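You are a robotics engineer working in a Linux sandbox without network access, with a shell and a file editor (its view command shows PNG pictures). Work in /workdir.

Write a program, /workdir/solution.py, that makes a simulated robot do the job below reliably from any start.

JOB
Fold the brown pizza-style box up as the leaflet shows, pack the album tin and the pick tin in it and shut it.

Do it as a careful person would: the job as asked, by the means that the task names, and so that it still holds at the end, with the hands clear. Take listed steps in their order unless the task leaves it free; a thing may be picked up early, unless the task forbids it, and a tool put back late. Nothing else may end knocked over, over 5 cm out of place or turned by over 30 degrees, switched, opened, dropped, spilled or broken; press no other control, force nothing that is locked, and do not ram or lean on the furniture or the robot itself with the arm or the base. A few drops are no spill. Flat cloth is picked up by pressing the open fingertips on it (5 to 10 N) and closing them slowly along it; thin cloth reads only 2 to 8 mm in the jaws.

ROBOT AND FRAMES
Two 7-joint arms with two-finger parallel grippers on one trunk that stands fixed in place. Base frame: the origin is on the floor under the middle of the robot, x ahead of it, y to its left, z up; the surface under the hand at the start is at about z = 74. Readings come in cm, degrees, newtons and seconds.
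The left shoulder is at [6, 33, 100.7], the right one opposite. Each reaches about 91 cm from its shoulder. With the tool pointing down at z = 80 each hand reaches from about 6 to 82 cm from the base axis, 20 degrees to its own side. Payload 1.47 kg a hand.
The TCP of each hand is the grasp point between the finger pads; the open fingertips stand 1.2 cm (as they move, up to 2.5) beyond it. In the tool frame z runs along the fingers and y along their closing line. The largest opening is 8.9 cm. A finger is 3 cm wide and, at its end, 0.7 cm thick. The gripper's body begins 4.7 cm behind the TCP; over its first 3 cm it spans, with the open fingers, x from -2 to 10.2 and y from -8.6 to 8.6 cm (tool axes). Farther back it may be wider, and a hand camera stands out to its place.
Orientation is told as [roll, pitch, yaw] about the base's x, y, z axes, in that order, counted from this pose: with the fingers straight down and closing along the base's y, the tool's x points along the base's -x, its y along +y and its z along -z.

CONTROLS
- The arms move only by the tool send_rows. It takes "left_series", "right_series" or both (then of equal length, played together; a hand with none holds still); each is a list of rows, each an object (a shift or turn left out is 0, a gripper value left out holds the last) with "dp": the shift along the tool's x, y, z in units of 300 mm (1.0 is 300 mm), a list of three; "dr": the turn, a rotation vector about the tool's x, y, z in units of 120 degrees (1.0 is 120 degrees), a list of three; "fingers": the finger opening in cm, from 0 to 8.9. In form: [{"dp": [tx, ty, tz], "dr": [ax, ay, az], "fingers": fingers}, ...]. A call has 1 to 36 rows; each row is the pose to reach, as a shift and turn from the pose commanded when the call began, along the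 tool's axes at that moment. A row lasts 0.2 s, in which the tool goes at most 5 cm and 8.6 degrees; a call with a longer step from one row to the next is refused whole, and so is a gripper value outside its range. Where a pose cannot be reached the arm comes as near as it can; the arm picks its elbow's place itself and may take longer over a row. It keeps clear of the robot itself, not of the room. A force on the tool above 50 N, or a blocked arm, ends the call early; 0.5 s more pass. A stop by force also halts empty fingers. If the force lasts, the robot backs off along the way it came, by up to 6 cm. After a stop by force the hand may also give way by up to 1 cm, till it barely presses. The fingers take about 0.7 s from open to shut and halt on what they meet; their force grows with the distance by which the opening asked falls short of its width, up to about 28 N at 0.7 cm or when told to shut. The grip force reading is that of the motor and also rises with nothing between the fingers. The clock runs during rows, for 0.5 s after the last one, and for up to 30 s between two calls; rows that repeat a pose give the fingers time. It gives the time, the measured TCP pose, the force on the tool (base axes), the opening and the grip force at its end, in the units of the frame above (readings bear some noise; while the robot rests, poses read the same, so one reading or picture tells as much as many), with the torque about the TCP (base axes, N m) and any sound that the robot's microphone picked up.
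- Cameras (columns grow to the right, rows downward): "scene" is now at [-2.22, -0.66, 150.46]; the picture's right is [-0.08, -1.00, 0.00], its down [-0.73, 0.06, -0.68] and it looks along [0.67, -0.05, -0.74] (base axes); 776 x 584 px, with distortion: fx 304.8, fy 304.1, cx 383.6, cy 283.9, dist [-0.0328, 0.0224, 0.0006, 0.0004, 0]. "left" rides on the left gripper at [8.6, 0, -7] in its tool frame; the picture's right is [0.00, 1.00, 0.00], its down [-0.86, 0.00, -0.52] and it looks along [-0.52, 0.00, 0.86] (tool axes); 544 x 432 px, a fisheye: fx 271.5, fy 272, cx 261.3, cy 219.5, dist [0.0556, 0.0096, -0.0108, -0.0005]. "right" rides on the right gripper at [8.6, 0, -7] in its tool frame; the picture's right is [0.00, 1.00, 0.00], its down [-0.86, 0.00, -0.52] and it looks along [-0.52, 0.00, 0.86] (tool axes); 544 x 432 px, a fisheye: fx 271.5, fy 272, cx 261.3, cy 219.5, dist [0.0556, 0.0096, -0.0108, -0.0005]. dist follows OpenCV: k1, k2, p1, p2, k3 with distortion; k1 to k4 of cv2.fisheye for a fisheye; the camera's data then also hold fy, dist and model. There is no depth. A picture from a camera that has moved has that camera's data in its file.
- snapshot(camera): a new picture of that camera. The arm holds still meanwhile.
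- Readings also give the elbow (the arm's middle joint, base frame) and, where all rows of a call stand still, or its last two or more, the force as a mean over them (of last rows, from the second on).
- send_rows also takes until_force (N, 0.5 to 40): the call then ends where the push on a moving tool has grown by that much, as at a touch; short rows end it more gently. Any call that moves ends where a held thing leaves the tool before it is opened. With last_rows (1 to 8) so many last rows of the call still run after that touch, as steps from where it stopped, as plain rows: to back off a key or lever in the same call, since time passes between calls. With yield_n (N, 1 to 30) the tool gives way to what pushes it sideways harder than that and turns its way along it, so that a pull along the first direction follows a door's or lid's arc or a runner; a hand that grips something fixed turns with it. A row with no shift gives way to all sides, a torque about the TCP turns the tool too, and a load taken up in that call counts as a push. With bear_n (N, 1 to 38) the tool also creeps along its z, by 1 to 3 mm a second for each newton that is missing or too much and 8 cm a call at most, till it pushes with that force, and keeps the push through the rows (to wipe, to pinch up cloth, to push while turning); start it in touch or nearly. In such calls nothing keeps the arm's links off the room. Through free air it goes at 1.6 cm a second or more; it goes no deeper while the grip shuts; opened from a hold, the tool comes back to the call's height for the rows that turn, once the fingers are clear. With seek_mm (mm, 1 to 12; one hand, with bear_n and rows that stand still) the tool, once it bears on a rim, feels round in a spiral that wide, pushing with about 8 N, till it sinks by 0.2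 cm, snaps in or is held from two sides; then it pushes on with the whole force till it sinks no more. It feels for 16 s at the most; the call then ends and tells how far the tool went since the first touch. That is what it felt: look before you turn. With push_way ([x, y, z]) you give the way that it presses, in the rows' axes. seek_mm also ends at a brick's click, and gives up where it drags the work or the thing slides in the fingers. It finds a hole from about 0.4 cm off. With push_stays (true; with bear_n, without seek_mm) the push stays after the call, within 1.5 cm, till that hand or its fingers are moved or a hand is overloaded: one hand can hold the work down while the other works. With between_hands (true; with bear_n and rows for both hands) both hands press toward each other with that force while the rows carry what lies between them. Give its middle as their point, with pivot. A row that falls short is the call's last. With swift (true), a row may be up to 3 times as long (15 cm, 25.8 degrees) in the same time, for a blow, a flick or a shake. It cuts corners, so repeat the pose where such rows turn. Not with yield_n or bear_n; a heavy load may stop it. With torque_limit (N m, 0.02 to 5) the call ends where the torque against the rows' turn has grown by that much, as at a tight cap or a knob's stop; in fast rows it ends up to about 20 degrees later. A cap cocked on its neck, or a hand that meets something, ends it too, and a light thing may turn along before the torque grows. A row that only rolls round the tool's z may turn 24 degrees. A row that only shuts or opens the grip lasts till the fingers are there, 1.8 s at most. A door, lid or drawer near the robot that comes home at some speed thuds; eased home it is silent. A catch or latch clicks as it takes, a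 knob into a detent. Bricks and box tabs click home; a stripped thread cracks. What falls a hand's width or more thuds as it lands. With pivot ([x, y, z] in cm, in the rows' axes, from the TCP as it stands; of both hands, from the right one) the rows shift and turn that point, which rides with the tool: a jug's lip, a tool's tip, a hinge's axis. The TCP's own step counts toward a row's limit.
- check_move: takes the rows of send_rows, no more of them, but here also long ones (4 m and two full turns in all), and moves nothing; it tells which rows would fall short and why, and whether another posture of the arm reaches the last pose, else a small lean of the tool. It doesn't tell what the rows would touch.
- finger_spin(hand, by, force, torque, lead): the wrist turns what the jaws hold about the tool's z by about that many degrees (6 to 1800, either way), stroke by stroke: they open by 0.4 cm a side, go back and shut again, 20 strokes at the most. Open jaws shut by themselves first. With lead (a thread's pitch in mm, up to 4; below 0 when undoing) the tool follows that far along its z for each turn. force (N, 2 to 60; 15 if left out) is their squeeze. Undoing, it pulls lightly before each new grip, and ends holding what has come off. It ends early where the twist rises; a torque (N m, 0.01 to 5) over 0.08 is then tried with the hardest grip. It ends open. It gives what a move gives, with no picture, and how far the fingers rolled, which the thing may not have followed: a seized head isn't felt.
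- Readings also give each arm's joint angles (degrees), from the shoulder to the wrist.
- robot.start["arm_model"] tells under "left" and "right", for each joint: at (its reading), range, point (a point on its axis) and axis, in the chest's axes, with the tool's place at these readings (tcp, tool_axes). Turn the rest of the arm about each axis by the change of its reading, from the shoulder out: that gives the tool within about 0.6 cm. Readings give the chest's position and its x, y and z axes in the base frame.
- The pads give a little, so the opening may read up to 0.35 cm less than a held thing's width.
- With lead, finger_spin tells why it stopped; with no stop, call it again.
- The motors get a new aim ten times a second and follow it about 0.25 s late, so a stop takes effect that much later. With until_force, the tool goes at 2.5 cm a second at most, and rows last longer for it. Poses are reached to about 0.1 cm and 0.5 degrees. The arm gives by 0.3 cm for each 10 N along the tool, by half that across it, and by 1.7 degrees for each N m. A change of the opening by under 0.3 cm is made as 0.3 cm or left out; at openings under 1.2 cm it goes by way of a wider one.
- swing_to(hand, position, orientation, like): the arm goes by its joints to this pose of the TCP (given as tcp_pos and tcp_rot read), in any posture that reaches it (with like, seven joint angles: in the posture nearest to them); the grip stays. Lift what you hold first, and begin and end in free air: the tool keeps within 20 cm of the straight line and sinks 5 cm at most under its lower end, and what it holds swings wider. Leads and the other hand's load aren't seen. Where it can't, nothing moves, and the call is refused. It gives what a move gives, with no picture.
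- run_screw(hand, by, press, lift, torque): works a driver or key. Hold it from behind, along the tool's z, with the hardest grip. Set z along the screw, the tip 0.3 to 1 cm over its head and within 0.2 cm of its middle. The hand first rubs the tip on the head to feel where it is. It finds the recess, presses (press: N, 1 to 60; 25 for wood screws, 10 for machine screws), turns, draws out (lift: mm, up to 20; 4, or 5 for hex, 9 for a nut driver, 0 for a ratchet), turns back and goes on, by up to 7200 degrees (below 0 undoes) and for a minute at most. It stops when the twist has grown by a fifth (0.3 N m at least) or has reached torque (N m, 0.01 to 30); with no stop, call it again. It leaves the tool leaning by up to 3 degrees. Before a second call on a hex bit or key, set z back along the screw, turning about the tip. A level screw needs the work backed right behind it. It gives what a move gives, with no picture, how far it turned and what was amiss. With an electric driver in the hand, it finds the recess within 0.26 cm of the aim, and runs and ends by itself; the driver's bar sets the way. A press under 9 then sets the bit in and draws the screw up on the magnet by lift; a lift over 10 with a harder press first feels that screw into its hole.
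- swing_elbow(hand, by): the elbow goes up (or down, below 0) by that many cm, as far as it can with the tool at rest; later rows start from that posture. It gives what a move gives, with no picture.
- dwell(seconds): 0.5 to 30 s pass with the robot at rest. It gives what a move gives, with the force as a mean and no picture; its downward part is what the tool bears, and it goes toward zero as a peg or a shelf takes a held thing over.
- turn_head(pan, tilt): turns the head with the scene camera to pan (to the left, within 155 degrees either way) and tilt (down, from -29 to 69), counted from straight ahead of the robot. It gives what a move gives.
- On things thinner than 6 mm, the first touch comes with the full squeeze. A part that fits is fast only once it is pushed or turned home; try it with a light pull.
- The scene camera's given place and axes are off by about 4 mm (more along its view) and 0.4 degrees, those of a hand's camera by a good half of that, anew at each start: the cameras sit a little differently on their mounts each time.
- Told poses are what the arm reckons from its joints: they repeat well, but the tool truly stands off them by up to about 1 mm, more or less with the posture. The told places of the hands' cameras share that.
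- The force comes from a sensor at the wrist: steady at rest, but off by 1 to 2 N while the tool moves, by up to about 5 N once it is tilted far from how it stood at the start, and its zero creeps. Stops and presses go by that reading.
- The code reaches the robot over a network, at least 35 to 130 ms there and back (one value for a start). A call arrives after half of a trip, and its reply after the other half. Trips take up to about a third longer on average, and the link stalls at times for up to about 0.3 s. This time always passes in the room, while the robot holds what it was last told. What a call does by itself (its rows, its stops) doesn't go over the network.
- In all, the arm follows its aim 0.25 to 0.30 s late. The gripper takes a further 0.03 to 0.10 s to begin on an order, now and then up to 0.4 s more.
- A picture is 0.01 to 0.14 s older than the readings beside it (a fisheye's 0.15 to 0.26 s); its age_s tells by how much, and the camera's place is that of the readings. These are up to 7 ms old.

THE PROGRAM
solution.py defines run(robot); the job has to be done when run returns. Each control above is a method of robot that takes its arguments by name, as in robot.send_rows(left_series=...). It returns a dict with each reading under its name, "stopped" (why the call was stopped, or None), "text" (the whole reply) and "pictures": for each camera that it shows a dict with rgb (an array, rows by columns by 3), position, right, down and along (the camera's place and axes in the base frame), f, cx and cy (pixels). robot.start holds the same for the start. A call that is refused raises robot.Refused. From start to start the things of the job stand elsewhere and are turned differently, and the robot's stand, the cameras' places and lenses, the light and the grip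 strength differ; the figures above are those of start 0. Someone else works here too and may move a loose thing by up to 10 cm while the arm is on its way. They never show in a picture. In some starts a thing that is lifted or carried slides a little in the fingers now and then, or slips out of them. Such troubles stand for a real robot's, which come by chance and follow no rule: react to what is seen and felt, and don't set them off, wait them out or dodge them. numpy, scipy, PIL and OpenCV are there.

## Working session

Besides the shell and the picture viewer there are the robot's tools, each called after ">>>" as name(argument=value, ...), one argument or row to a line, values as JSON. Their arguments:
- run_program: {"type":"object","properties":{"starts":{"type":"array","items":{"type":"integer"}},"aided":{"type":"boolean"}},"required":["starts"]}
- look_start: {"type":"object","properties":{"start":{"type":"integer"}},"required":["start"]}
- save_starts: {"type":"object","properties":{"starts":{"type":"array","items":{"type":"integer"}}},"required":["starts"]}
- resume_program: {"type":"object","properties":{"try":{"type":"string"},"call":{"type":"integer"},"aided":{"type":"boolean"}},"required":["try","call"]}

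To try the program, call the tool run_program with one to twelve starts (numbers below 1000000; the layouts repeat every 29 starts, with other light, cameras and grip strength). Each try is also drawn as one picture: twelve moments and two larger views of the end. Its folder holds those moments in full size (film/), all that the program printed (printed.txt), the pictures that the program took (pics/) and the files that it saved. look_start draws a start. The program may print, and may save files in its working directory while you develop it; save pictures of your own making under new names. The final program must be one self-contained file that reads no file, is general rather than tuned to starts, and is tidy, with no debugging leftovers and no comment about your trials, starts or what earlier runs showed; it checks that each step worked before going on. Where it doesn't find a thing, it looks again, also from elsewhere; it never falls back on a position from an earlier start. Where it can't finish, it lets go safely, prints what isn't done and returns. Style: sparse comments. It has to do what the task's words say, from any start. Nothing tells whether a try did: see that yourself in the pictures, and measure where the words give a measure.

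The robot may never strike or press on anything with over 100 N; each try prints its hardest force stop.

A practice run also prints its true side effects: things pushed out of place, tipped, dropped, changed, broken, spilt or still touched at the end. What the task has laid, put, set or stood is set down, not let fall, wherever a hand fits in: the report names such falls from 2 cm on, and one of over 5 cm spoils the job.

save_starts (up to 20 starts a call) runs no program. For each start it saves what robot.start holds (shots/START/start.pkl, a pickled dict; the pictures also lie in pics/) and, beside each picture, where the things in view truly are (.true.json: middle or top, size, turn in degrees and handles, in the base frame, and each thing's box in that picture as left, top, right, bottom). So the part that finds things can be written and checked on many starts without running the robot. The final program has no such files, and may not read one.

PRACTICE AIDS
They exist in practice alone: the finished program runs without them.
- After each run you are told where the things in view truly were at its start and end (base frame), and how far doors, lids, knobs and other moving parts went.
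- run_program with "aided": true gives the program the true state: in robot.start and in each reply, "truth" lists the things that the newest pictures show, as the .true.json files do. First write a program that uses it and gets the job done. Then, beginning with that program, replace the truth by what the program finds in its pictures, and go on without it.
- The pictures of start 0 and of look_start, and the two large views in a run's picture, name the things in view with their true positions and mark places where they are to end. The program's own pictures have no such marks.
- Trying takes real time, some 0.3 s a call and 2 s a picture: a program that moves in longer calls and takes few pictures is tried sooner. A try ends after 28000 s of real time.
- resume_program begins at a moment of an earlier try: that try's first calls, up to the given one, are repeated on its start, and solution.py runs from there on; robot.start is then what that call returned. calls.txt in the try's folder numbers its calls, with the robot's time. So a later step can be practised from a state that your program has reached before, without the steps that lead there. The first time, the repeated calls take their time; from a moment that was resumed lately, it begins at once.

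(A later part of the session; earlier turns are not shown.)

```bash
cd /workdir; cat solution.py | sed -n 1,420p
```

```text
"""Folds the flat pizza-style box at the table's edge, packs the two tins and shuts the lid."""
from collections import namedtuple

import cv2
import numpy as np
from scipy.spatial.transform import Rotation

X, Y, Z = np.eye(3)
DOWN = np.diag([-1.0, 1.0, -1.0])
TABLE = 74.0
HANDS = ("left", "right")
SIDE = {"left": 1, "right": -1}
TIP = np.array([0, 0, 2.45])
HALF_FINGER = 1.47
SIDES = (("side", 1), ("side", -1))
SANDWICH = ("top", "inner", ("ear", 1, 1), ("ear", -1, 1))

Tin = namedtuple("Tin", "name colour length width height berth")
TINS = (Tin("album tin", "blue", 9.4, 5.4, 1.8, (-3.4, -0.8)), Tin("pick tin", "red", 6.0, 4.4, 1.6, (4.0, -1.0)))


class Trouble(Exception):
    """One attempt at a step went wrong."""


class Lost(Exception):
    """The job can't go on."""


def unit(v):
    return np.asarray(v, float) / np.linalg.norm(v)


def wrap(degrees, period=360):
    return (degrees + period / 2) % period - period / 2


def polar(r, degrees):
    return r * np.array([np.cos(np.radians(degrees)), np.sin(np.radians(degrees))])


def flat(heading):
    return np.append(polar(1, heading), 0)


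def bearing(v):
    return np.degrees(np.arctan2(v[1], v[0]))


def turn(axis, degrees):
    return cv2.Rodrigues(unit(axis) * np.radians(degrees))[0]


def rotvec(R):
    return Rotation.from_matrix(R).as_rotvec(degrees=True)


def upright(heading, lean=0.0, towards=0.0):
    """Fingers down and camera towards heading, then the fingers swung by lean to point along towards."""
    return turn(flat(towards - 90), lean) @ turn(Z, heading + 180) @ DOWN


def reach(gap):
    """How far the fingertips stand beyond the TCP."""
    return np.interp(gap, [0, 1.2, 2, 3.5, 5, 7, 8.9], [2.43, 2.54, 2.53, 2.45, 2.28, 1.85, 1.22])


class Pose:
    def __init__(self, p, R, gap=None):
        self.p, self.R, self.gap = np.array(p, float), np.array(R, float), gap

    def shifted(self, d):
        return Pose(self.p + d, self.R, self.gap)

    def opened(self, gap):
        return Pose(self.p, self.R, gap)


def at(point, R, local=TIP, gap=0.0):
    """The pose that puts a point of the tool at a point of the room."""
    return Pose(point - R @ np.array(local, float), R, gap)


def between(a, b, step, angle):
    w = rotvec(a.R.T @ b.R)
    n = int(max(np.linalg.norm(b.p - a.p) / step, np.linalg.norm(w) / angle) * 0.999) + 1
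    gap = a.gap if b.gap is None else b.gap
    return [Pose(a.p + (b.p - a.p) * k / n, a.R @ cv2.Rodrigues(np.radians(w) * k / n)[0], gap)
            for k in range(1, n + 1)]


def glide(points, step):
    """Evenly spaced rows along a polyline of any dimension."""
    points = np.array(points, float)
    s = np.r_[0, np.cumsum((np.abs(np.diff(points, axis=0)) / step).max(axis=1))]
    return np.stack([np.interp(np.linspace(0, s[-1], int(s[-1]) + 2)[1:], s, c) for c in points.T], 1)


class Frame:
    """A place on the table. For the box, u runs across it and v towards its front wall."""

    def __init__(self, x, y, yaw):
        self.o, self.yaw, self.R = np.array([x, y, TABLE]), wrap(yaw), turn(Z, yaw)
        self.u, self.v = self.R[:, 0], self.R[:, 1]

    def __call__(self, u, v, z=0.0):
        return self.o + self.R @ [u, v, z]

    def local(self, point):
        return (point - self.o) @ self.R

    def towards(self, other, k, spin):
        return Frame(*(self.o + (other.o - self.o) * k)[:2], self.yaw + spin * k)

    def carried(self, pose, other):
        Q = other.R @ self.R.T
        return Pose(other.o + Q @ (pose.p - self.o), Q @ pose.R, pose.gap)


class Rig:
    """Moves the arms along poses given in the base frame."""

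    def __init__(self, robot):
        self.robot, self.now, self.sounds = robot, robot.start, ""
        self.aim = {h: self.pose(h) for h in HANDS}

    def pose(self, hand):
        R = Rotation.from_euler("xyz", self.now[hand + "_tcp_rot"], degrees=True).as_matrix() @ DOWN
        return Pose(self.now[hand + "_tcp_pos"], R, self.width(hand))

    def width(self, hand):
        return self.now[hand + "_width"]

    def miss(self, hand, goal):
        return np.linalg.norm(self.pose(hand).p - goal.p)

    def resync(self, hand):
        self.aim[hand] = self.pose(hand).opened(self.aim[hand].gap)

    def hear(self, reply):
        self.sounds += str(reply.get("heard") or "")

    def note(self, reply):
        self.now = reply
        self.hear(reply)

    def rows(self, hand, poses):
        a = self.aim[hand]
        rows, gap = [], a.gap
        for q in poses:
            rows.append({"dp": (a.R.T @ (q.p - a.p) / 30).tolist(), "dr": (rotvec(a.R.T @ q.R) / 120).tolist()})
            if q.gap is not None and q.gap != gap:
                gap = q.gap
                rows[-1]["fingers"] = float(np.clip(gap, 0, 8.9))
        return rows

    def play(self, tracks, **options):
        """Runs the tracks together; returns why they were stopped, or None."""
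        n = max(len(t) for t in tracks.values())
        tracks = {h: t + t[-1:] * (n - len(t)) for h, t in tracks.items()}
        for i in range(0, n, 36):
            part = {h: t[i:i + 36] for h, t in tracks.items()}
            self.note(self.robot.send_rows(**{h + "_series": self.rows(h, t) for h, t in part.items()}, **options))
            stop = self.now["stopped"]
            for h, t in part.items():
                gap = self.aim[h].gap if t[-1].gap is None else t[-1].gap
                self.aim[h] = (self.pose(h) if stop else t[-1]).opened(gap)
            if stop:
                return stop

    def track(self, hand, poses, step=4.8, angle=8.4):
        out = [self.aim[hand]]
        for q in poses:
            out += between(out[-1], q, step, angle)
        return out[1:]

    def attempt(self, hand, *poses, step=4.8, angle=8.4, **options):
        return self.play({hand: self.track(hand, poses, step, angle)}, **options)

    def move(self, hand, *poses, step=4.8, angle=8.4, **options):
        """Goes through the poses; card that springs out of the jaws doesn't end the move."""
        path = self.track(hand, poses, step, angle)
        for _ in range(len(path) + 3):
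            stop = self.play({hand: path[:36]}, **options)
            if stop and "left the tool" not in stop:
                raise Trouble(f"the {hand} hand was stopped: {stop}")
            if stop:
                here = self.aim[hand]
                k = int(np.argmin([np.linalg.norm(q.p - here.p) for q in path[:36]]))
                self.aim[hand] = here.opened(None)
                path = between(here, path[k], step, angle) + path[k + 1:]
            else:
                path = path[36:]
            if not path:
                return

    def grip(self, hand, gap):
        self.play({hand: [self.aim[hand].opened(gap)]})

    def wait(self, seconds):
        self.note(self.robot.dwell(seconds=seconds))

    def face(self, pan):
        self.note(self.robot.turn_head(pan=pan, tilt=48))

    def head_for(self, height, **goals):
        """Takes the hands to their goals over the top of the box. Tells whether they got there."""
        tracks = {}
        for h, q in goals.items():
            a = self.aim[h]
            way = [p.shifted(Z * max(0, TABLE + height - p.p[2])) for p in (a, q)] + [q]
            if np.linalg.norm(rotvec(a.R.T @ q.R)) > 120:
                way.insert(1, Pose((way[0].p + way[1].p) / 2, upright(0)))
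            tracks[h] = self.track(h, way)
        if self.play(tracks):
            return False
        for h, q in goals.items():
            if self.miss(h, q) > 0.2:
                self.resync(h)
                self.attempt(h, q)
        return all(self.miss(h, q) < 0.8 for h, q in goals.items())

    def travel(self, height=13, **goals):
        if not self.head_for(height, **goals):
            raise Trouble("a hand can't get to its place")

    def rise(self, *hands, height=13):
        for h in hands:
            self.resync(h)
        self.play({h: self.track(h, [self.aim[h].shifted(Z * max(0.1, TABLE + height - self.aim[h].p[2]))])
                   for h in hands})
        for h in hands:
            self.resync(h)

    def press(self, hand, force, **options):
        q = self.aim[hand]
        self.play({hand: [q] * 5}, bear_n=force, push_way=(q.R.T @ -Z).tolist(), **options)
        self.resync(hand)

    def wound(self, hand):
        return abs(self.now[hand + "_joint angles"][2]) > 40

    def settle(self, hand, q):
        """Brings the arm to a pose of heading 0 with its elbow up and its wrist unwound."""
        inward = -SIDE[hand] * bearing(q.p - [6, 33 * SIDE[hand], 0])
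        like = [inward, 15, 0, 105, 0, 60, inward]
        rpy = Rotation.from_matrix(q.R @ DOWN).as_euler("xyz", degrees=True)
        try:
            self.note(self.robot.swing_to(hand=hand, position=q.p.tolist(), orientation=rpy.tolist(), like=like))
        except self.robot.Refused:
            return False
        self.resync(hand)
        return True

    def let_go(self):
        """Slackens any grip and draws the hands back along their fingers, the more leaning one first."""
        for h in sorted(HANDS, key=lambda h: -self.pose(h).R[2, 2]):
            self.resync(h)
            if self.aim[h].p[2] < TABLE + 20:
                if self.aim[h].gap == 0 and self.width(h) > 0.12:
                    self.grip(h, self.width(h) + 1.5)
                self.attempt(h, self.aim[h].shifted(-6 * self.aim[h].R[:, 2]), step=1.5)


def blank():
    """The panels: key, parent, and the outline, whose first edge is the crease."""
    def mirrored(half):
        return [(-half[0][0], half[0][1])] + half + [(-u, v) for u, v in half[:0:-1]]

    side = [(9.15, -7.3), (9.15, 7.3), (14.37, 7.3), (14.37, -7.3)]
    ear = [(9.4, 7.3), (14.18, 7.3), (14.18, 11.35), (13.15, 13.23), (9.4, 13.23)]
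    wing = [(8.7, -26.4), (8.7, -13.5), (10.35, -14.2), (11.8, -16.0), (13.1, -18.6), (13.1, -24.8)]
    panels = [("base", None, mirrored([(9.15, -7.6), (9.15, 7.7)])),
              ("front", "base", mirrored([(9.15, 7.7), (9.15, 13.0)])),
              ("top", "front", mirrored([(9.0, 13.0), (9.0, 13.7)])),
              ("inner", "top", mirrored([(8.8, 13.7), (8.5, 18.7)])),
              ("back", "base", mirrored([(9.15, -7.6), (9.15, -12.9)])),
              ("lid", "back", mirrored([(8.7, -12.9), (8.7, -27.2)])),
              ("flap", "lid", mirrored([(8.15, -27.2), (7.0, -31.6)]))]
    for s in (1, -1):
        panels.append((("side", s), "base", np.array(side) * [s, 1]))
        panels += [(("ear", s, t), ("side", s), np.array(ear) * [s, t]) for t in (1, -1)]
        panels.append((("wing", s), "lid", np.array(wing) * [s, 1]))
    return panels


class Shape:
    """The blank as hinged panels, with their edges cut into short pieces that can be sought in a picture."""

    def __init__(self):
        self.keys, parents, outlines = zip(*blank())
        self.parents = [self.keys.index(k) if k else None for k in parents]
        self.outlines = [np.c_[np.array(o, float), np.zeros(len(o))] for o in outlines]
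        self.bounds = np.zeros((len(outlines), 6, 3)) - [0, 0, 1]
        pieces = []
        for i, outline in enumerate(self.outlines):
            for j, (a, b) in enumerate(zip(outline, np.roll(outline, -1, 0))):
                out = unit(np.cross(b - a, Z))
                out *= np.sign(out @ (a - outline.mean(0)))
                self.bounds[i, j] = *out[:2], -out @ a
                n = int(np.linalg.norm(b - a) / 2 + 0.6)
                pieces += [(a + (b - a) * (k + 0.5) / n, (b - a) / n, out, i, j == 0 and i > 0) for k in range(n)]
        pieces = [p for p in pieces if not (p[0][1] > 18.6 and 2.5 < abs(p[0][0]) < 7)]  # the tabs
        self.middle, self.span, self.out, self.panel, self.crease = map(np.array, zip(*pieces))
        self.folds = [np.cross(self.bounds[i, 0] * [-1, -1, 0], Z) for i in range(len(outlines))]

    def frames(self, state):
        R, t = [turn(Z, state["yaw"])], [np.array([state["x"], state["y"], TABLE + 0.15])]
        for key, k, outline, axis in list(zip(self.keys, self.parents, self.outlines, self.folds))[1:]:
            R.append(R[k] @ turn(axis, state[key]))
            t.append(t[k] + (R[k] - R[-1]) @ outline[0])
        return np.array(R), np.array(t)

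    def corners(self, state):
        return [outline @ R.T + t for outline, R, t in zip(self.outlines, *self.frames(state))]

    def place(self, frames, points, panel):
        return np.einsum("nij,nj->ni", frames[0][panel], points) + frames[1][panel]

    def covered(self, frames, eye, points, panel):
        R, t = frames
        a, b = np.einsum("pji,pj->pi", R, eye - t), np.einsum("pji,npj->npi", R, points[:, None] - t)
        k = a[:, 2] / (a[:, 2] - b[..., 2] + 1e-9)
        hit = a + k[..., None] * (b - a)
        hit[..., 2] = 1
        inside = (np.einsum("npi,pei->npe", hit, self.bounds) < 0).all(2) & (k > 0) & (k < 1.01)
        inside[np.arange(len(points)), panel] = False
        return inside.any(1)

    def below(self, key):
        """The pieces that move with a hinge."""
        found = [self.keys.index(key)]
        for i, k in enumerate(self.parents):
            found += [i] * (k in found)
        return np.isin(self.panel, found) & ~(self.crease & (self.panel == found[0]))


SHAPE = Shape()


class View:
    """One picture, with measures of colour that don't depend on the light."""

    def __init__(self, name, picture, gap=0.0):
        self.name, self.lens = name, picture
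        self.log = np.log(picture["rgb"].astype(np.float32) + 6)
        soft = cv2.GaussianBlur(self.log, (0, 0), 0.8)
        light, warm, red = soft[..., 1], soft[..., 0] - soft[..., 2], soft[..., 0] - soft[..., 1]
        white = (light > np.percentile(light, 60)) & (warm < 0.25) & (warm > -0.15)
        self.light, self.warm, self.red = (m - np.median(m[white]) if white.any() else m for m in (light, warm, red))
        dark = np.uint8((self.light < -1.0) & (np.abs(self.warm) < 0.3))
        dark = cv2.morphologyEx(dark, cv2.MORPH_OPEN, np.ones((5, 5)))
        self.lit = 1 - cv2.dilate(dark, np.ones((7, 7))).astype(np.float32)
        rows, columns = (np.indices(dark.shape).T - [picture["cy"], picture["cx"]]).T / picture["f"]
        fingers = (rows > 0.05) & (np.abs(columns) < 0.055 + 0.045 * gap + 0.6 * rows)
        self.clear = np.float32(np.where(fingers, self.lit, 1) * (rows < 0.55 if name in HANDS else 1))
        self.lit *= self.clear
        self.mount(np.zeros(6))

    def mount(self, fix):
        """Corrects the camera's given place (cm) and turn (degrees), in its own axes."""
        axes = np.array([self.lens[k] for k in ("right", "down", "along")])
        self.eye, self.axes = self.lens["position"] + fix[:3] @ axes, cv2.Rodrigues(np.radians(fix[3:]))[0] @ axes

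    def project(self, points):
        c, k = self.lens, self.lens["dist"]
        x, y, z = np.moveaxis((points - self.eye) @ self.axes.T, -1, 0)
        if c["model"] == "fisheye":
            r = np.hypot(x, y) + 1e-9
            t = np.minimum(np.arctan2(r, z), 1.45)
            s = t * np.polyval([*k[3::-1], 1], t * t) / r
            a, b = x * s, y * s
        else:
            x, y = x / np.maximum(z, 1), y / np.maximum(z, 1)
            r2 = x * x + y * y
            s = np.polyval([k[4], k[1], k[0], 1], r2)
            a = x * s + 2 * k[2] * x * y + k[3] * (r2 + 2 * x * x)
            b = y * s + 2 * k[3] * x * y + k[2] * (r2 + 2 * y * y)
        return np.stack([c["cx"] + c["f"] * a, c["cy"] + c["fy"] * b], -1)

    def sample(self, image, pixels):
        spots = pixels.reshape(len(pixels), -1, 2).astype(np.float32)
        return cv2.remap(image, spots, None, cv2.INTER_LINEAR).reshape(pixels.shape[:-1] + image.shape[2:])

    def plan(self, image, xs, ys, z=0.0):
        """The picture as seen from above, rows along x and columns along y, at a height over the table."""
        return self.sample(image, self.project(np.stack(np.broadcast_arrays(xs[:, None], ys, TABLE + z), -1)))

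    def cardboard(self):
        """1 on brown card, -1 on the pale table, 0 on anything else."""
        card = (self.warm > 0.2) & (self.warm < 0.95) & (self.red < 0.06 + 0.4 * self.warm)
        return (card - 1.0 * (np.abs(self.warm) < 0.17)).astype(np.float32) * self.lit

    def paint(self, colour):
        share = (-self.warm - 0.1) / 0.2 if colour == "blue" else (self.red - 0.4 * self.warm - 0.08) / 0.15
        return np.clip(share, 0, 1) * self.lit


class Edges:
    """The pieces of the box's edges that a view shows, and how well the picture bears them out at each offset."""

    def __init__(self, view, state, radius, pieces=True):
        s, frames = SHAPE, SHAPE.frames(state)
        i = np.flatnonzero(pieces & (s.panel >= 0))
        panel = s.panel[i]
        eye = np.einsum("nji,nj->ni", frames[0][panel], view.eye - frames[1][panel]) - s.middle[i]
        level = np.abs([state.get(k, 0) for k in s.keys])[panel] < 20
        line = s.crease[i] & level
        beside = s.place(frames, s.middle[i] + s.out[i] * np.where(line, -0.3, 0.5)[:, None], panel)
        hidden = s.covered(frames, view.eye, beside, panel)
        face = np.sign(eye[:, 2]) * (np.einsum("ni,ni->n", eye, s.out[i]) < 0) * 2 - np.sign(eye[:, 2])
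        local = s.middle[i] + Z * 0.15 * np.where(line, 1, face)[:, None]
        middle, other, inward, a, b = (view.project(s.place(frames, local + d, panel)) for d in
                                       (0, -Z * 0.3 * face[:, None], -0.3 * s.out[i], -s.span[i] / 2, s.span[i] / 2))
        length = np.linalg.norm(b - a, axis=1) + 1e-6
        normal = (b - a)[:, ::-1] * [1, -1] / length[:, None]
        normal *= np.where(np.einsum("ni,ni->n", normal, 2 * middle - inward - other) < 0, -1, 1)[:, None]
        keep = ~hidden & (length > 5) & ~(line & ((eye[:, 2] < 0) | np.isin(panel, (2, 3))))
        keep &= (view.sample(view.clear, np.stack([a, b, middle + 4 * normal, middle - 4 * normal], 1)) > 0.9).all(1)
        width = np.einsum("ni,ni->n", normal, middle - other) * (face * eye[:, 2] < 0) * ~s.crease[i]
```

```bash
cd /workdir; sed -n 420,850p solution.py
```

```text
        width = np.einsum("ni,ni->n", normal, middle - other) * (face * eye[:, 2] < 0) * ~s.crease[i]
        self.view, self.local, self.panel, self.normal = view, local[keep], panel[keep], normal[keep]
        self.line = line[keep]
        self.pixels, self.offsets = middle[keep], np.arange(-radius, radius + 0.1, 0.5)
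        self.match = np.zeros((0, len(self.offsets)))
        if keep.any():
            self.match = self.respond((b - a)[keep], width[keep])

    def respond(self, span, width):
        def profile(shift):
            across = (self.offsets + np.reshape(shift, (-1, 1)))[..., None] * self.normal[:, None]
            along = np.linspace(-0.4, 0.4, 6)[:, None] * span[:, None]
            spots = self.pixels[:, None, None] + along[:, :, None] + across[:, None]
            return self.view.sample(self.view.log, spots).mean(1)

        def step(centre):
            rise = profile(centre + 1) - profile(centre - 1)
            return np.hypot(0.7 * rise.mean(2), 1.5 * (rise[..., 0] - rise[..., 2]))

        def stripe(centre, half, kind):
            middle, a, b = (profile(centre + d).mean(2) for d in (0, -half, half))
            return np.maximum(0, kind((a + b) / 2 - middle) - 0.4 * np.abs(a - b))

        cut = 0.5 * step(-width) + 1.5 * stripe(-width / 2, np.abs(width) / 2 + 1.5, np.abs)
        e = np.where(self.line[:, None], 3 * stripe(0, 3, np.positive),
                     step(0) + cut * np.clip(width / 1.5, 0, 1)[:, None])
        return e / (e + 0.2)

    def shift(self, state):
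        moved = self.view.project(SHAPE.place(SHAPE.frames(state), self.local, self.panel))
        return np.einsum("ni,ni->n", moved - self.pixels, self.normal)

    def peaks(self):
        pull = np.exp(-0.5 * (self.offsets / (1.5 * self.offsets[-1])) ** 2)
        k = np.clip(np.argmax(self.match * pull, 1), 1, len(self.offsets) - 2)
        a, b, c = (self.match[np.arange(len(k)), k + d] for d in (-1, 0, 1))
        return self.offsets[k] + 0.25 * np.clip((c - a) / np.maximum(2 * b - a - c, 1e-6), -1, 1), b


def mounted(views, state):
    for view in views:
        view.mount(np.array([state.get((view.name, k), 0.0) for k in range(6)]))


def refine(views, state, spread, radii=(8, 5, 3, 2)):
    """Fits the entries of the state that spread names, each held to its first value by that much."""
    keys, first, state = list(spread), dict(state), dict(state)
    prior = np.diag([spread[k] ** -2.0 for k in keys])
    for radius in radii:
        mounted(views, state)
        edges = [Edges(view, state, radius) for view in views]
        offset, strength = np.concatenate([e.peaks() for e in edges], 1)
        J = np.zeros((len(offset), len(keys)))
        for j, key in enumerate(keys):
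            nudged = {**state, key: state.get(key, 0) + 0.02}
            mounted(views, nudged)
            J[:, j] = np.concatenate([e.shift(nudged) for e in edges]) / 0.02
        drift, d = np.array([state.get(k, 0) - first.get(k, 0) for k in keys]), np.zeros(len(keys))
        for scale in (radius, radius / 2, radius / 3, radius / 4):
            w = np.clip(strength - 0.2, 0, 1) / (1 + ((offset - J @ d) / scale) ** 2) ** 2
            d = np.linalg.solve(J.T * w @ J + prior, J.T * w @ offset - prior @ drift)
        state.update({k: state.get(k, 0) + x for k, x in zip(keys, d)})
    mounted(views, state)
    return state


def support(views, state, pieces=True):
    """For each visible piece of edge, how clearly the pictures show it there."""
    return np.concatenate([Edges(view, state, 1, pieces).match.max(1) for view in views])


def hinge(views, state, key, angles):
    scores = [np.sum(support(views, {**state, key: a}, SHAPE.below(key)) - 0.3) for a in angles]
    return float(angles[np.argmax(scores)])


def search(views, maps, solid, near, radius, spins, size, cell):
    """Slides a solid's outline over the maps, seen from above. Gives the best score and place, near a guess."""
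    half = int(size / cell)
    grid = np.arange(-half - int(radius / cell), half + int(radius / cell) + 1) * cell
    plans = [view.plan(m, near.o[0] + grid, near.o[1] + grid) for view, m in zip(views, maps)]
    best, band = (-9, near), np.ones((11, 11))
    for yaw in near.yaw + np.array(spins):
        total, parts = 0, solid(Frame(*near.o[:2], yaw))
        for view, plan in zip(views, plans):
            mask = np.zeros((2 * half + 1, 2 * half + 1), np.uint8)
            for p in parts:
                p = view.eye + (p - view.eye) * (view.eye[2] - TABLE) / np.maximum(view.eye[2] - p[:, 2:], 5)
                p = (p - near.o)[:, 1::-1] / cell + half
                cv2.fillConvexPoly(mask, cv2.convexHull(np.int32(p * 16)), 1, shift=4)
            rim, ring = mask - cv2.erode(mask, band), cv2.dilate(mask, band) - mask
            pattern = 0.6 * rim / rim.sum() + 0.4 * mask / mask.sum() - ring / ring.sum()
            total = total + cv2.matchTemplate(plan, np.float32(pattern), cv2.TM_CCORR) / len(views)
        i, j = np.unravel_index(np.argmax(total), total.shape)
        if total[i, j] > best[0]:
            best = total[i, j], Frame(near.o[0] + grid[i + half], near.o[1] + grid[j + half], yaw)
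    return best


def placed(state, box):
    return {**state, "x": box.o[0], "y": box.o[1], "yaw": box.yaw}


def border(white, seen, width):
    """The column at which the share of white pixels rises most, and by how much."""
    sums = [np.convolve(m.sum(0), np.ones(width), "valid") for m in (white * seen, seen)]
    share = sums[0] / (sums[1] + 10 * width)
    rise = (share[width:] - share[:-width]) * (sums[1][:-width] > 10 * width)
    return np.argmax(rise) + width, rise.max()


def pale_table(views, box):
    """The x of the pale table's near edge and the y of its left border, or None."""
    xs, ys = np.arange(22, 92, 0.1), np.arange(66, -66, -0.2)
    u, v, _ = np.moveaxis(box.local(np.stack(np.broadcast_arrays(xs[:, None], ys, TABLE), -1)), -1, 0)
    free = (np.abs(u) > np.where(np.abs(v + 6) < 21, 16, 11)) | (np.abs(v + 6.5) > 27)
    seen = np.array([free & (w.plan(w.clear * (w.light > -3), xs, ys) > 0.9) for w in views], float)
    white = np.array([w.plan(np.float32((np.abs(w.warm) < 0.18) & (w.light > -0.7)), xs, ys) for w in views])
    j, across = border(*(np.vstack(m[:, xs > 44]) for m in (white, seen)), 20)
    near = [w.name in HANDS for w in views]
    i, along = border(*(np.hstack(m[near, :400, j + 10:]).T for m in (white, seen)), 20)
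    return (xs[i] - 0.05, ys[j]) if min(across, along) > 0.4 else None


class Eyes:
    """Keeps the box's place, the angles of its creases and the corrections of the hands' cameras."""
    PLACE = {"x": 2, "y": 2, "yaw": 4}

    def __init__(self, rig):
        self.rig, self.locked = rig, ()
        self.state = placed({key: 0.0 for key in SHAPE.keys[1:]}, Frame(58, -5, 0))

    @property
    def box(self):
        return Frame(self.state["x"], self.state["y"], self.state["yaw"])

    def expect(self, box):
        self.state = placed(self.state, box)

    def take(self, *cameras):
        views = []
        self.rig.wait(0.5)
        for name in cameras:
            reply = self.rig.robot.snapshot(camera=name)
            self.rig.hear(reply)
            views.append(View(name, reply["pictures"][name], self.rig.width(name) if name in HANDS else 0))
        mounted(views, self.state)
        return views

    def outline(self, views, radius, spins):
        return search(views, [v.cardboard() for v in views], lambda box: SHAPE.corners(placed(self.state, box)),
                      self.box, radius, spins, 45, 0.5)

    def discover(self):
        """Seeks the box all over the table with the head's camera."""
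        views = self.take("scene")
        self.expect(Frame(56, -5, 0))
        score, box = self.outline(views, 32, range(0, 360, 6))
        self.expect(box)
        self.expect(self.outline(views, 4, range(-6, 7, 2))[1])
        return score > 0.8

    def track(self, views, moved=(), spin=18):
        """Fits the box to the views, with any angle for the creases just moved. Tells whether it fits."""
        bent = {k: 4 for k in SHAPE.keys[1:] if (abs(self.state[k]) > 10 or k in moved) and k not in self.locked}
        fits = []
        for box in (self.box, self.outline(views, 13, range(-spin, spin + 1, 3))[1]):
            state = refine(views, placed(self.state, box), self.PLACE)
            for key in list(moved) * 2:
                state[key] = hinge(views, state, key, np.arange(0, 112, 2))
                state = refine(views, state, self.PLACE, (3,))
            state = refine(views, state, {**self.PLACE, **bent}, (4, 3, 2, 2))
            seen = support(views, state)
            fits.append((np.sum(seen > 0.35) / max(len(seen), 60), state))
        quality, state = max(fits, key=lambda f: f[0])
        if quality > 0.5:
            self.state = state
        return quality > 0.5

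    def unmoved(self, camera):
        views = self.take(camera)
        state = refine(views, self.state, self.PLACE)
        seen = support(views, state)
        quality = np.mean(seen > 0.35) if len(seen) > 12 else 1
        return quality > 0.5 and np.hypot(state["x"] - self.state["x"], state["y"] - self.state["y"]) < 0.7

    def calibrate(self, views):
        spread = {(h, k): 0.3 for h in HANDS for k in range(6)}
        self.state = refine(views, self.state, {**self.PLACE, **spread}, (6, 4, 3, 2, 2, 1.5))

    def tin(self, tin, camera, near, radius):
        def solid(place):
            return [np.array([place(u * tin.length / 2, v * tin.width / 2, z)
                              for u in (-1, 1) for v in (-1, 1) for z in (0, tin.height)])]

        views = self.take(camera)
        maps = [views[0].paint(tin.colour)]
        _, place = search(views, maps, solid, near, radius, range(0, 180, 10), 10, 0.3)
        score, place = search(views, maps, solid, place, 1.5, range(-10, 11), 10, 0.12)
        return place if score > 0.4 else None


def arc(crease, out, R, r, angle):
    """The shut fingers bearing on the underside of a panel that is folded by angle, r from its crease."""
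    along, normal = (out * np.cos(a) + Z * np.sin(a) for a in np.radians([angle, angle - 90]))
    across = R[:, 0] * np.sign(R[2, 0] or 1)
    level = 180 - np.degrees(np.arccos(-R[2, 2]))
    shift = np.interp(angle, [level - 35, level + 10], [-1, 1]) * (across @ along)
    return at(crease + Z * 0.15 + along * (r + HALF_FINGER * shift)
              + normal * (0.15 + HALF_FINGER * abs(across @ normal)), R)


def behind_ear(box, su, sv, angle):
    c, s = polar(1, angle)
    off = 0.15 + HALF_FINGER * abs(c) + 1.2 * abs(s)
    return at(box(su * (9.25 - 4 * s + off * c), sv * (7.3 + 4 * c + off * s), 1.3), upright(wrap(box.yaw, 180)))


def jaws(box, a, b):
    """The pose that puts the outer fingertip at a and the inner one at b, both given as (v, z)."""
    gap, tilt = np.linalg.norm(a - b), np.degrees(np.arctan2(b[1] - a[1], a[0] - b[0]))
    return at(box(0, *(a + b) / 2), upright(wrap(box.yaw, 180), tilt, box.yaw - 90), [0, 0, reach(gap)], gap)


def on_wall(wall, d):
    """The (v, z) of a point on the front wall's outside, d from its crease."""
    return np.array([7.7, 0.15]) + polar(d, wall) + polar(0.15, wall - 90)


def on_inner(roll, d):
    return np.array([7.7, 5.45]) + polar(0.7, 90 + roll / 2) + polar(d, 90 + roll) + polar(0.15, roll)


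def on_lid(lid, d):
    return np.array([-7.6, 5.45]) + polar(d, 90 - lid) + polar(0.15, 180 - lid)


def on_flap(lid, flap, d):
    return np.array([-7.6, 5.45]) + polar(14.3, 90 - lid) + polar(d, 90 - lid - flap) + polar(0.15, 180 - lid - flap)


def shoulder(hand):
    return np.array([6, 33 * SIDE[hand], TABLE])


def parked(hand):
    return Pose([42, 46 * SIDE[hand], TABLE + 25], upright(0))


def nearer_hand(point):
    """The left hand is preferred while it reaches, as the right arm has to pass over the open lid."""
    return "left" if point[1] > (0 if point[0] > 83 else -4) else "right"


def astride(tin, point, heading):
    return at(point, upright(heading), [0, 0, reach(tin.width)])


class Job:
    def __init__(self, robot):
        self.rig = Rig(robot)
        self.eyes = Eyes(self.rig)
        self.edge = self.corner = None
        self.loose = ()

    @property
    def box(self):
        return self.eyes.box

    @property
    def facing(self):
        """1 when the front wall points to the robot's left, -1 when it points to its right."""
        return 1 if abs(self.box.yaw) < 90 else -1

    def angle(self, *key):
        return self.eyes.state[key if len(key) > 1 else key[0]]

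    def bend(self, angles):
        """Notes which creases the next look has to measure, and where they should come to rest."""
        self.eyes.state.update(angles)
        self.loose = tuple(angles)

    def park(self):
        self.rig.head_for(22, **{h: parked(h) for h in HANDS})

    def watch(self, height):
        rig, (x, y, _) = self.rig, self.box(0, -5)
        x, y = np.clip(x, 42, 56), np.clip(y, -19, 19)
        poses = {h: Pose([x, y + 17 * SIDE[h], TABLE + height], upright(0), 0.0) for h in HANDS}
        rig.rise(*HANDS, height=15)
        rig.head_for(20, **poses)
        for h in HANDS:
            if rig.wound(h):
                rig.settle(h, poses[h])
        return self.eyes.take(*HANDS)

    def look(self):
        for height in (24, 28, 21):
            views = self.watch(height)
            if self.eyes.track(views, self.loose):
                self.loose = ()
                return views
            self.park()
            self.eyes.discover()
            self.loose = tuple(k for k in SHAPE.keys[1:] if self.eyes.state[k] > 10 and k not in self.eyes.locked)
        raise Lost("the box can't be made out")

    def until(self, done, action, failure, tries=4):
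        """Acts and looks till the result is there."""
        for n in range(tries):
            if done():
                return
            try:
                action(n)
            except Trouble as trouble:
                print(f"{trouble}; looking again")
                self.rig.let_go()
            self.look()
        if not done():
            raise Lost(failure)

    def confirm(self, hand):
        if not self.eyes.unmoved(hand):
            raise Trouble("the box isn't where it was")

    def touch(self, hand, q, force, above=7):
        """Comes down on the box and keeps bearing on it."""
        self.rig.travel(**{hand: q.shifted(Z * above)})
        self.confirm(hand)
        self.rig.move(hand, q)
        self.rig.press(hand, force, push_stays=True)

    def hold(self, hand, u, v, force=15, lean=20):
        self.touch(hand, at(self.box(u, v, 0.9), upright(0, lean, -90 * SIDE[hand])), force, 10)

    def fold(self, hand, crease, out, R, r, peak, wait, clear=4):
        """Gets a finger under a panel that overhangs the table and takes it round."""
        rig, a = self.rig, arc(crease, out, R, r, 0)
        rig.travel(**{hand: a.shifted(out * clear + Z * 3)})
        rig.move(hand, a.shifted(out * clear - Z * 1.8), a.shifted(-Z * 1.8), step=2, until_force=12)
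        self.sweep(hand, [arc(crease, out, R, r, t) for t in np.linspace(-10, peak, int(peak / 6))], wait)
        rig.move(hand, rig.aim[hand].shifted(out * 4 + Z * 4))

    def sweep(self, hand, path, wait):
        """Card springs back, so it is bent well beyond its place and kept there a while."""
        self.rig.move(hand, *path)
        self.rig.wait(wait)
        self.rig.move(hand, *path[:int(len(path) * 0.4):-2])

    def drag(self, goal):
        """Slides the flat blank under the open fingertips."""
        rig, box = self.rig, self.box
        spin = wrap(goal.yaw - box.yaw)
        spots = dict(zip(HANDS, sorted([box(0, 3, 0.6), box(0, -21, 0.6)], key=lambda p: -p[1])))
        far = max(HANDS, key=lambda h: np.linalg.norm(spots[h] - shoulder(h)))
        if np.linalg.norm(spots[far] - shoulder(far)) > 68:
            rig.move(far, parked(far))
            spots = {h: box(0, -7, 0.6) for h in HANDS if h != far}
        rig.travel(**{h: at(p, upright(wrap(box.yaw, 180)), [0, 0, reach(8.9)], 8.9) for h, p in spots.items()})
        rig.play({h: [rig.aim[h]] * 4 for h in spots}, bear_n=10)
        for h in spots:
            rig.resync(h)
        # The card lags behind the fingers. It is drawn nearer first, away from the things behind it.
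        dx, dy, _ = 1.15 * (goal.o - box.o)
        way = glide([[0, 0, 0], [0.8 * dx, 0, 0], [dx, dy, 1.3 * spin]], np.array([1, 1, 2.5]))
        self.eyes.expect(box.towards(goal, 0.9, spin * (len(spots) - 1)))
        rig.play({h: [box.carried(rig.aim[h], Frame(*np.r_[box.o[:2], box.yaw] + d)) for d in way] for h in spots},
                 bear_n=10)

    def carry(self, goal):
        """Pinches a raised side and swings the box to the goal, its lid passing over the table's edge."""
        rig, box = self.rig, self.box
        spin = wrap(goal.yaw + 90) - wrap(box.yaw + 90)
        hand, other = HANDS[::-1] if spin > 30 else HANDS
        near = -SIDE[hand] if abs(spin) > 30 else -self.facing
        side = near if self.angle("side", near) > 45 else -near
        heading = wrap(box.yaw + spin / 2 + 90 - 45 * SIDE[hand], 180) + 45 * SIDE[hand] - spin / 2
        q = at(box(side * 9.3, -4, 2.2), upright(heading), gap=4.0)
        rig.move(other, parked(other))
        rig.travel(**{hand: q.shifted(Z * 8)})
        self.confirm(hand)
        rig.move(hand, q)
        rig.grip(hand, 0.0)
        n = int(max(abs(spin) / 6, np.linalg.norm(goal.o - box.o))) + 3
        raised = Pose(q.p + Z * 0.7, turn(box.u, -1.5) @ q.R)
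        path = [box.carried(raised, box.towards(goal, k, spin)).shifted(X * abs(spin) / 70 * np.sin(np.pi * k))
                for k in np.linspace(0, 1, n)]
        rig.attempt(hand, *path, box.carried(rig.aim[hand], goal))
        here = rig.aim[hand]
        swing = here.R @ q.R.T
        self.eyes.expect(Frame(*(here.p + swing @ (box.o - q.p))[:2], bearing(swing @ box.u)))
        rig.grip(hand, 3.5)
        rig.rise(hand)
        rig.move(hand, Pose([45, 15 * SIDE[hand], TABLE + 20], upright(0)))

    def bring(self, goal, v=0.0, slack=1.2):
        """Takes the box to the goal, most exactly at v, where a finger is to pass the table's edge."""
        def there():
            dx, dy, _ = self.box(0, v) - goal(0, v)
            return -1 < dx < slack and abs(dy) < 2.5 and abs(wrap(self.box.yaw - goal.yaw)) < 4

        def shift(_):
            (self.carry if max(self.angle("side", s) for s in (1, -1)) > 45 else self.drag)(goal)

        self.until(there, shift, "the box doesn't stay where it is put", 10)

    def station(self, facing):
        """Where the near panels overhang the table's edge, clear of the table on the left."""
        y = np.clip(self.corner - 25, -17, -11)
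        return Frame(self.edge + 9.5, y + 6, 0) if facing == 1 else Frame(self.edge + 6, y, 177)

    def survey(self):
        rig, eyes = self.rig, self.eyes
        rig.play({h: [rig.aim[h].opened(0.0)] for h in HANDS})
        for y, pan in ((26, 0), (40, -15), (16, 15), (34, 0)):
            for h in HANDS:
                q = Pose([48, y * SIDE[h], TABLE + 27], upright(0))
                if not rig.settle(h, q):
                    rig.head_for(22, **{h: q})
            table = eyes.discover() and pale_table(eyes.take("scene", *HANDS), self.box)
            if table:
                self.edge, self.corner = table
                return self.look()
            rig.face(pan)
        raise Lost("the box or the table's edge can't be found")

    def calibrate(self):
        """Sees the flat blank from two headings, which shows how the cameras sit on the hands."""
        self.bring(self.station(self.facing))
        views = self.look()
        middle = self.box(0, -6, 22)
```

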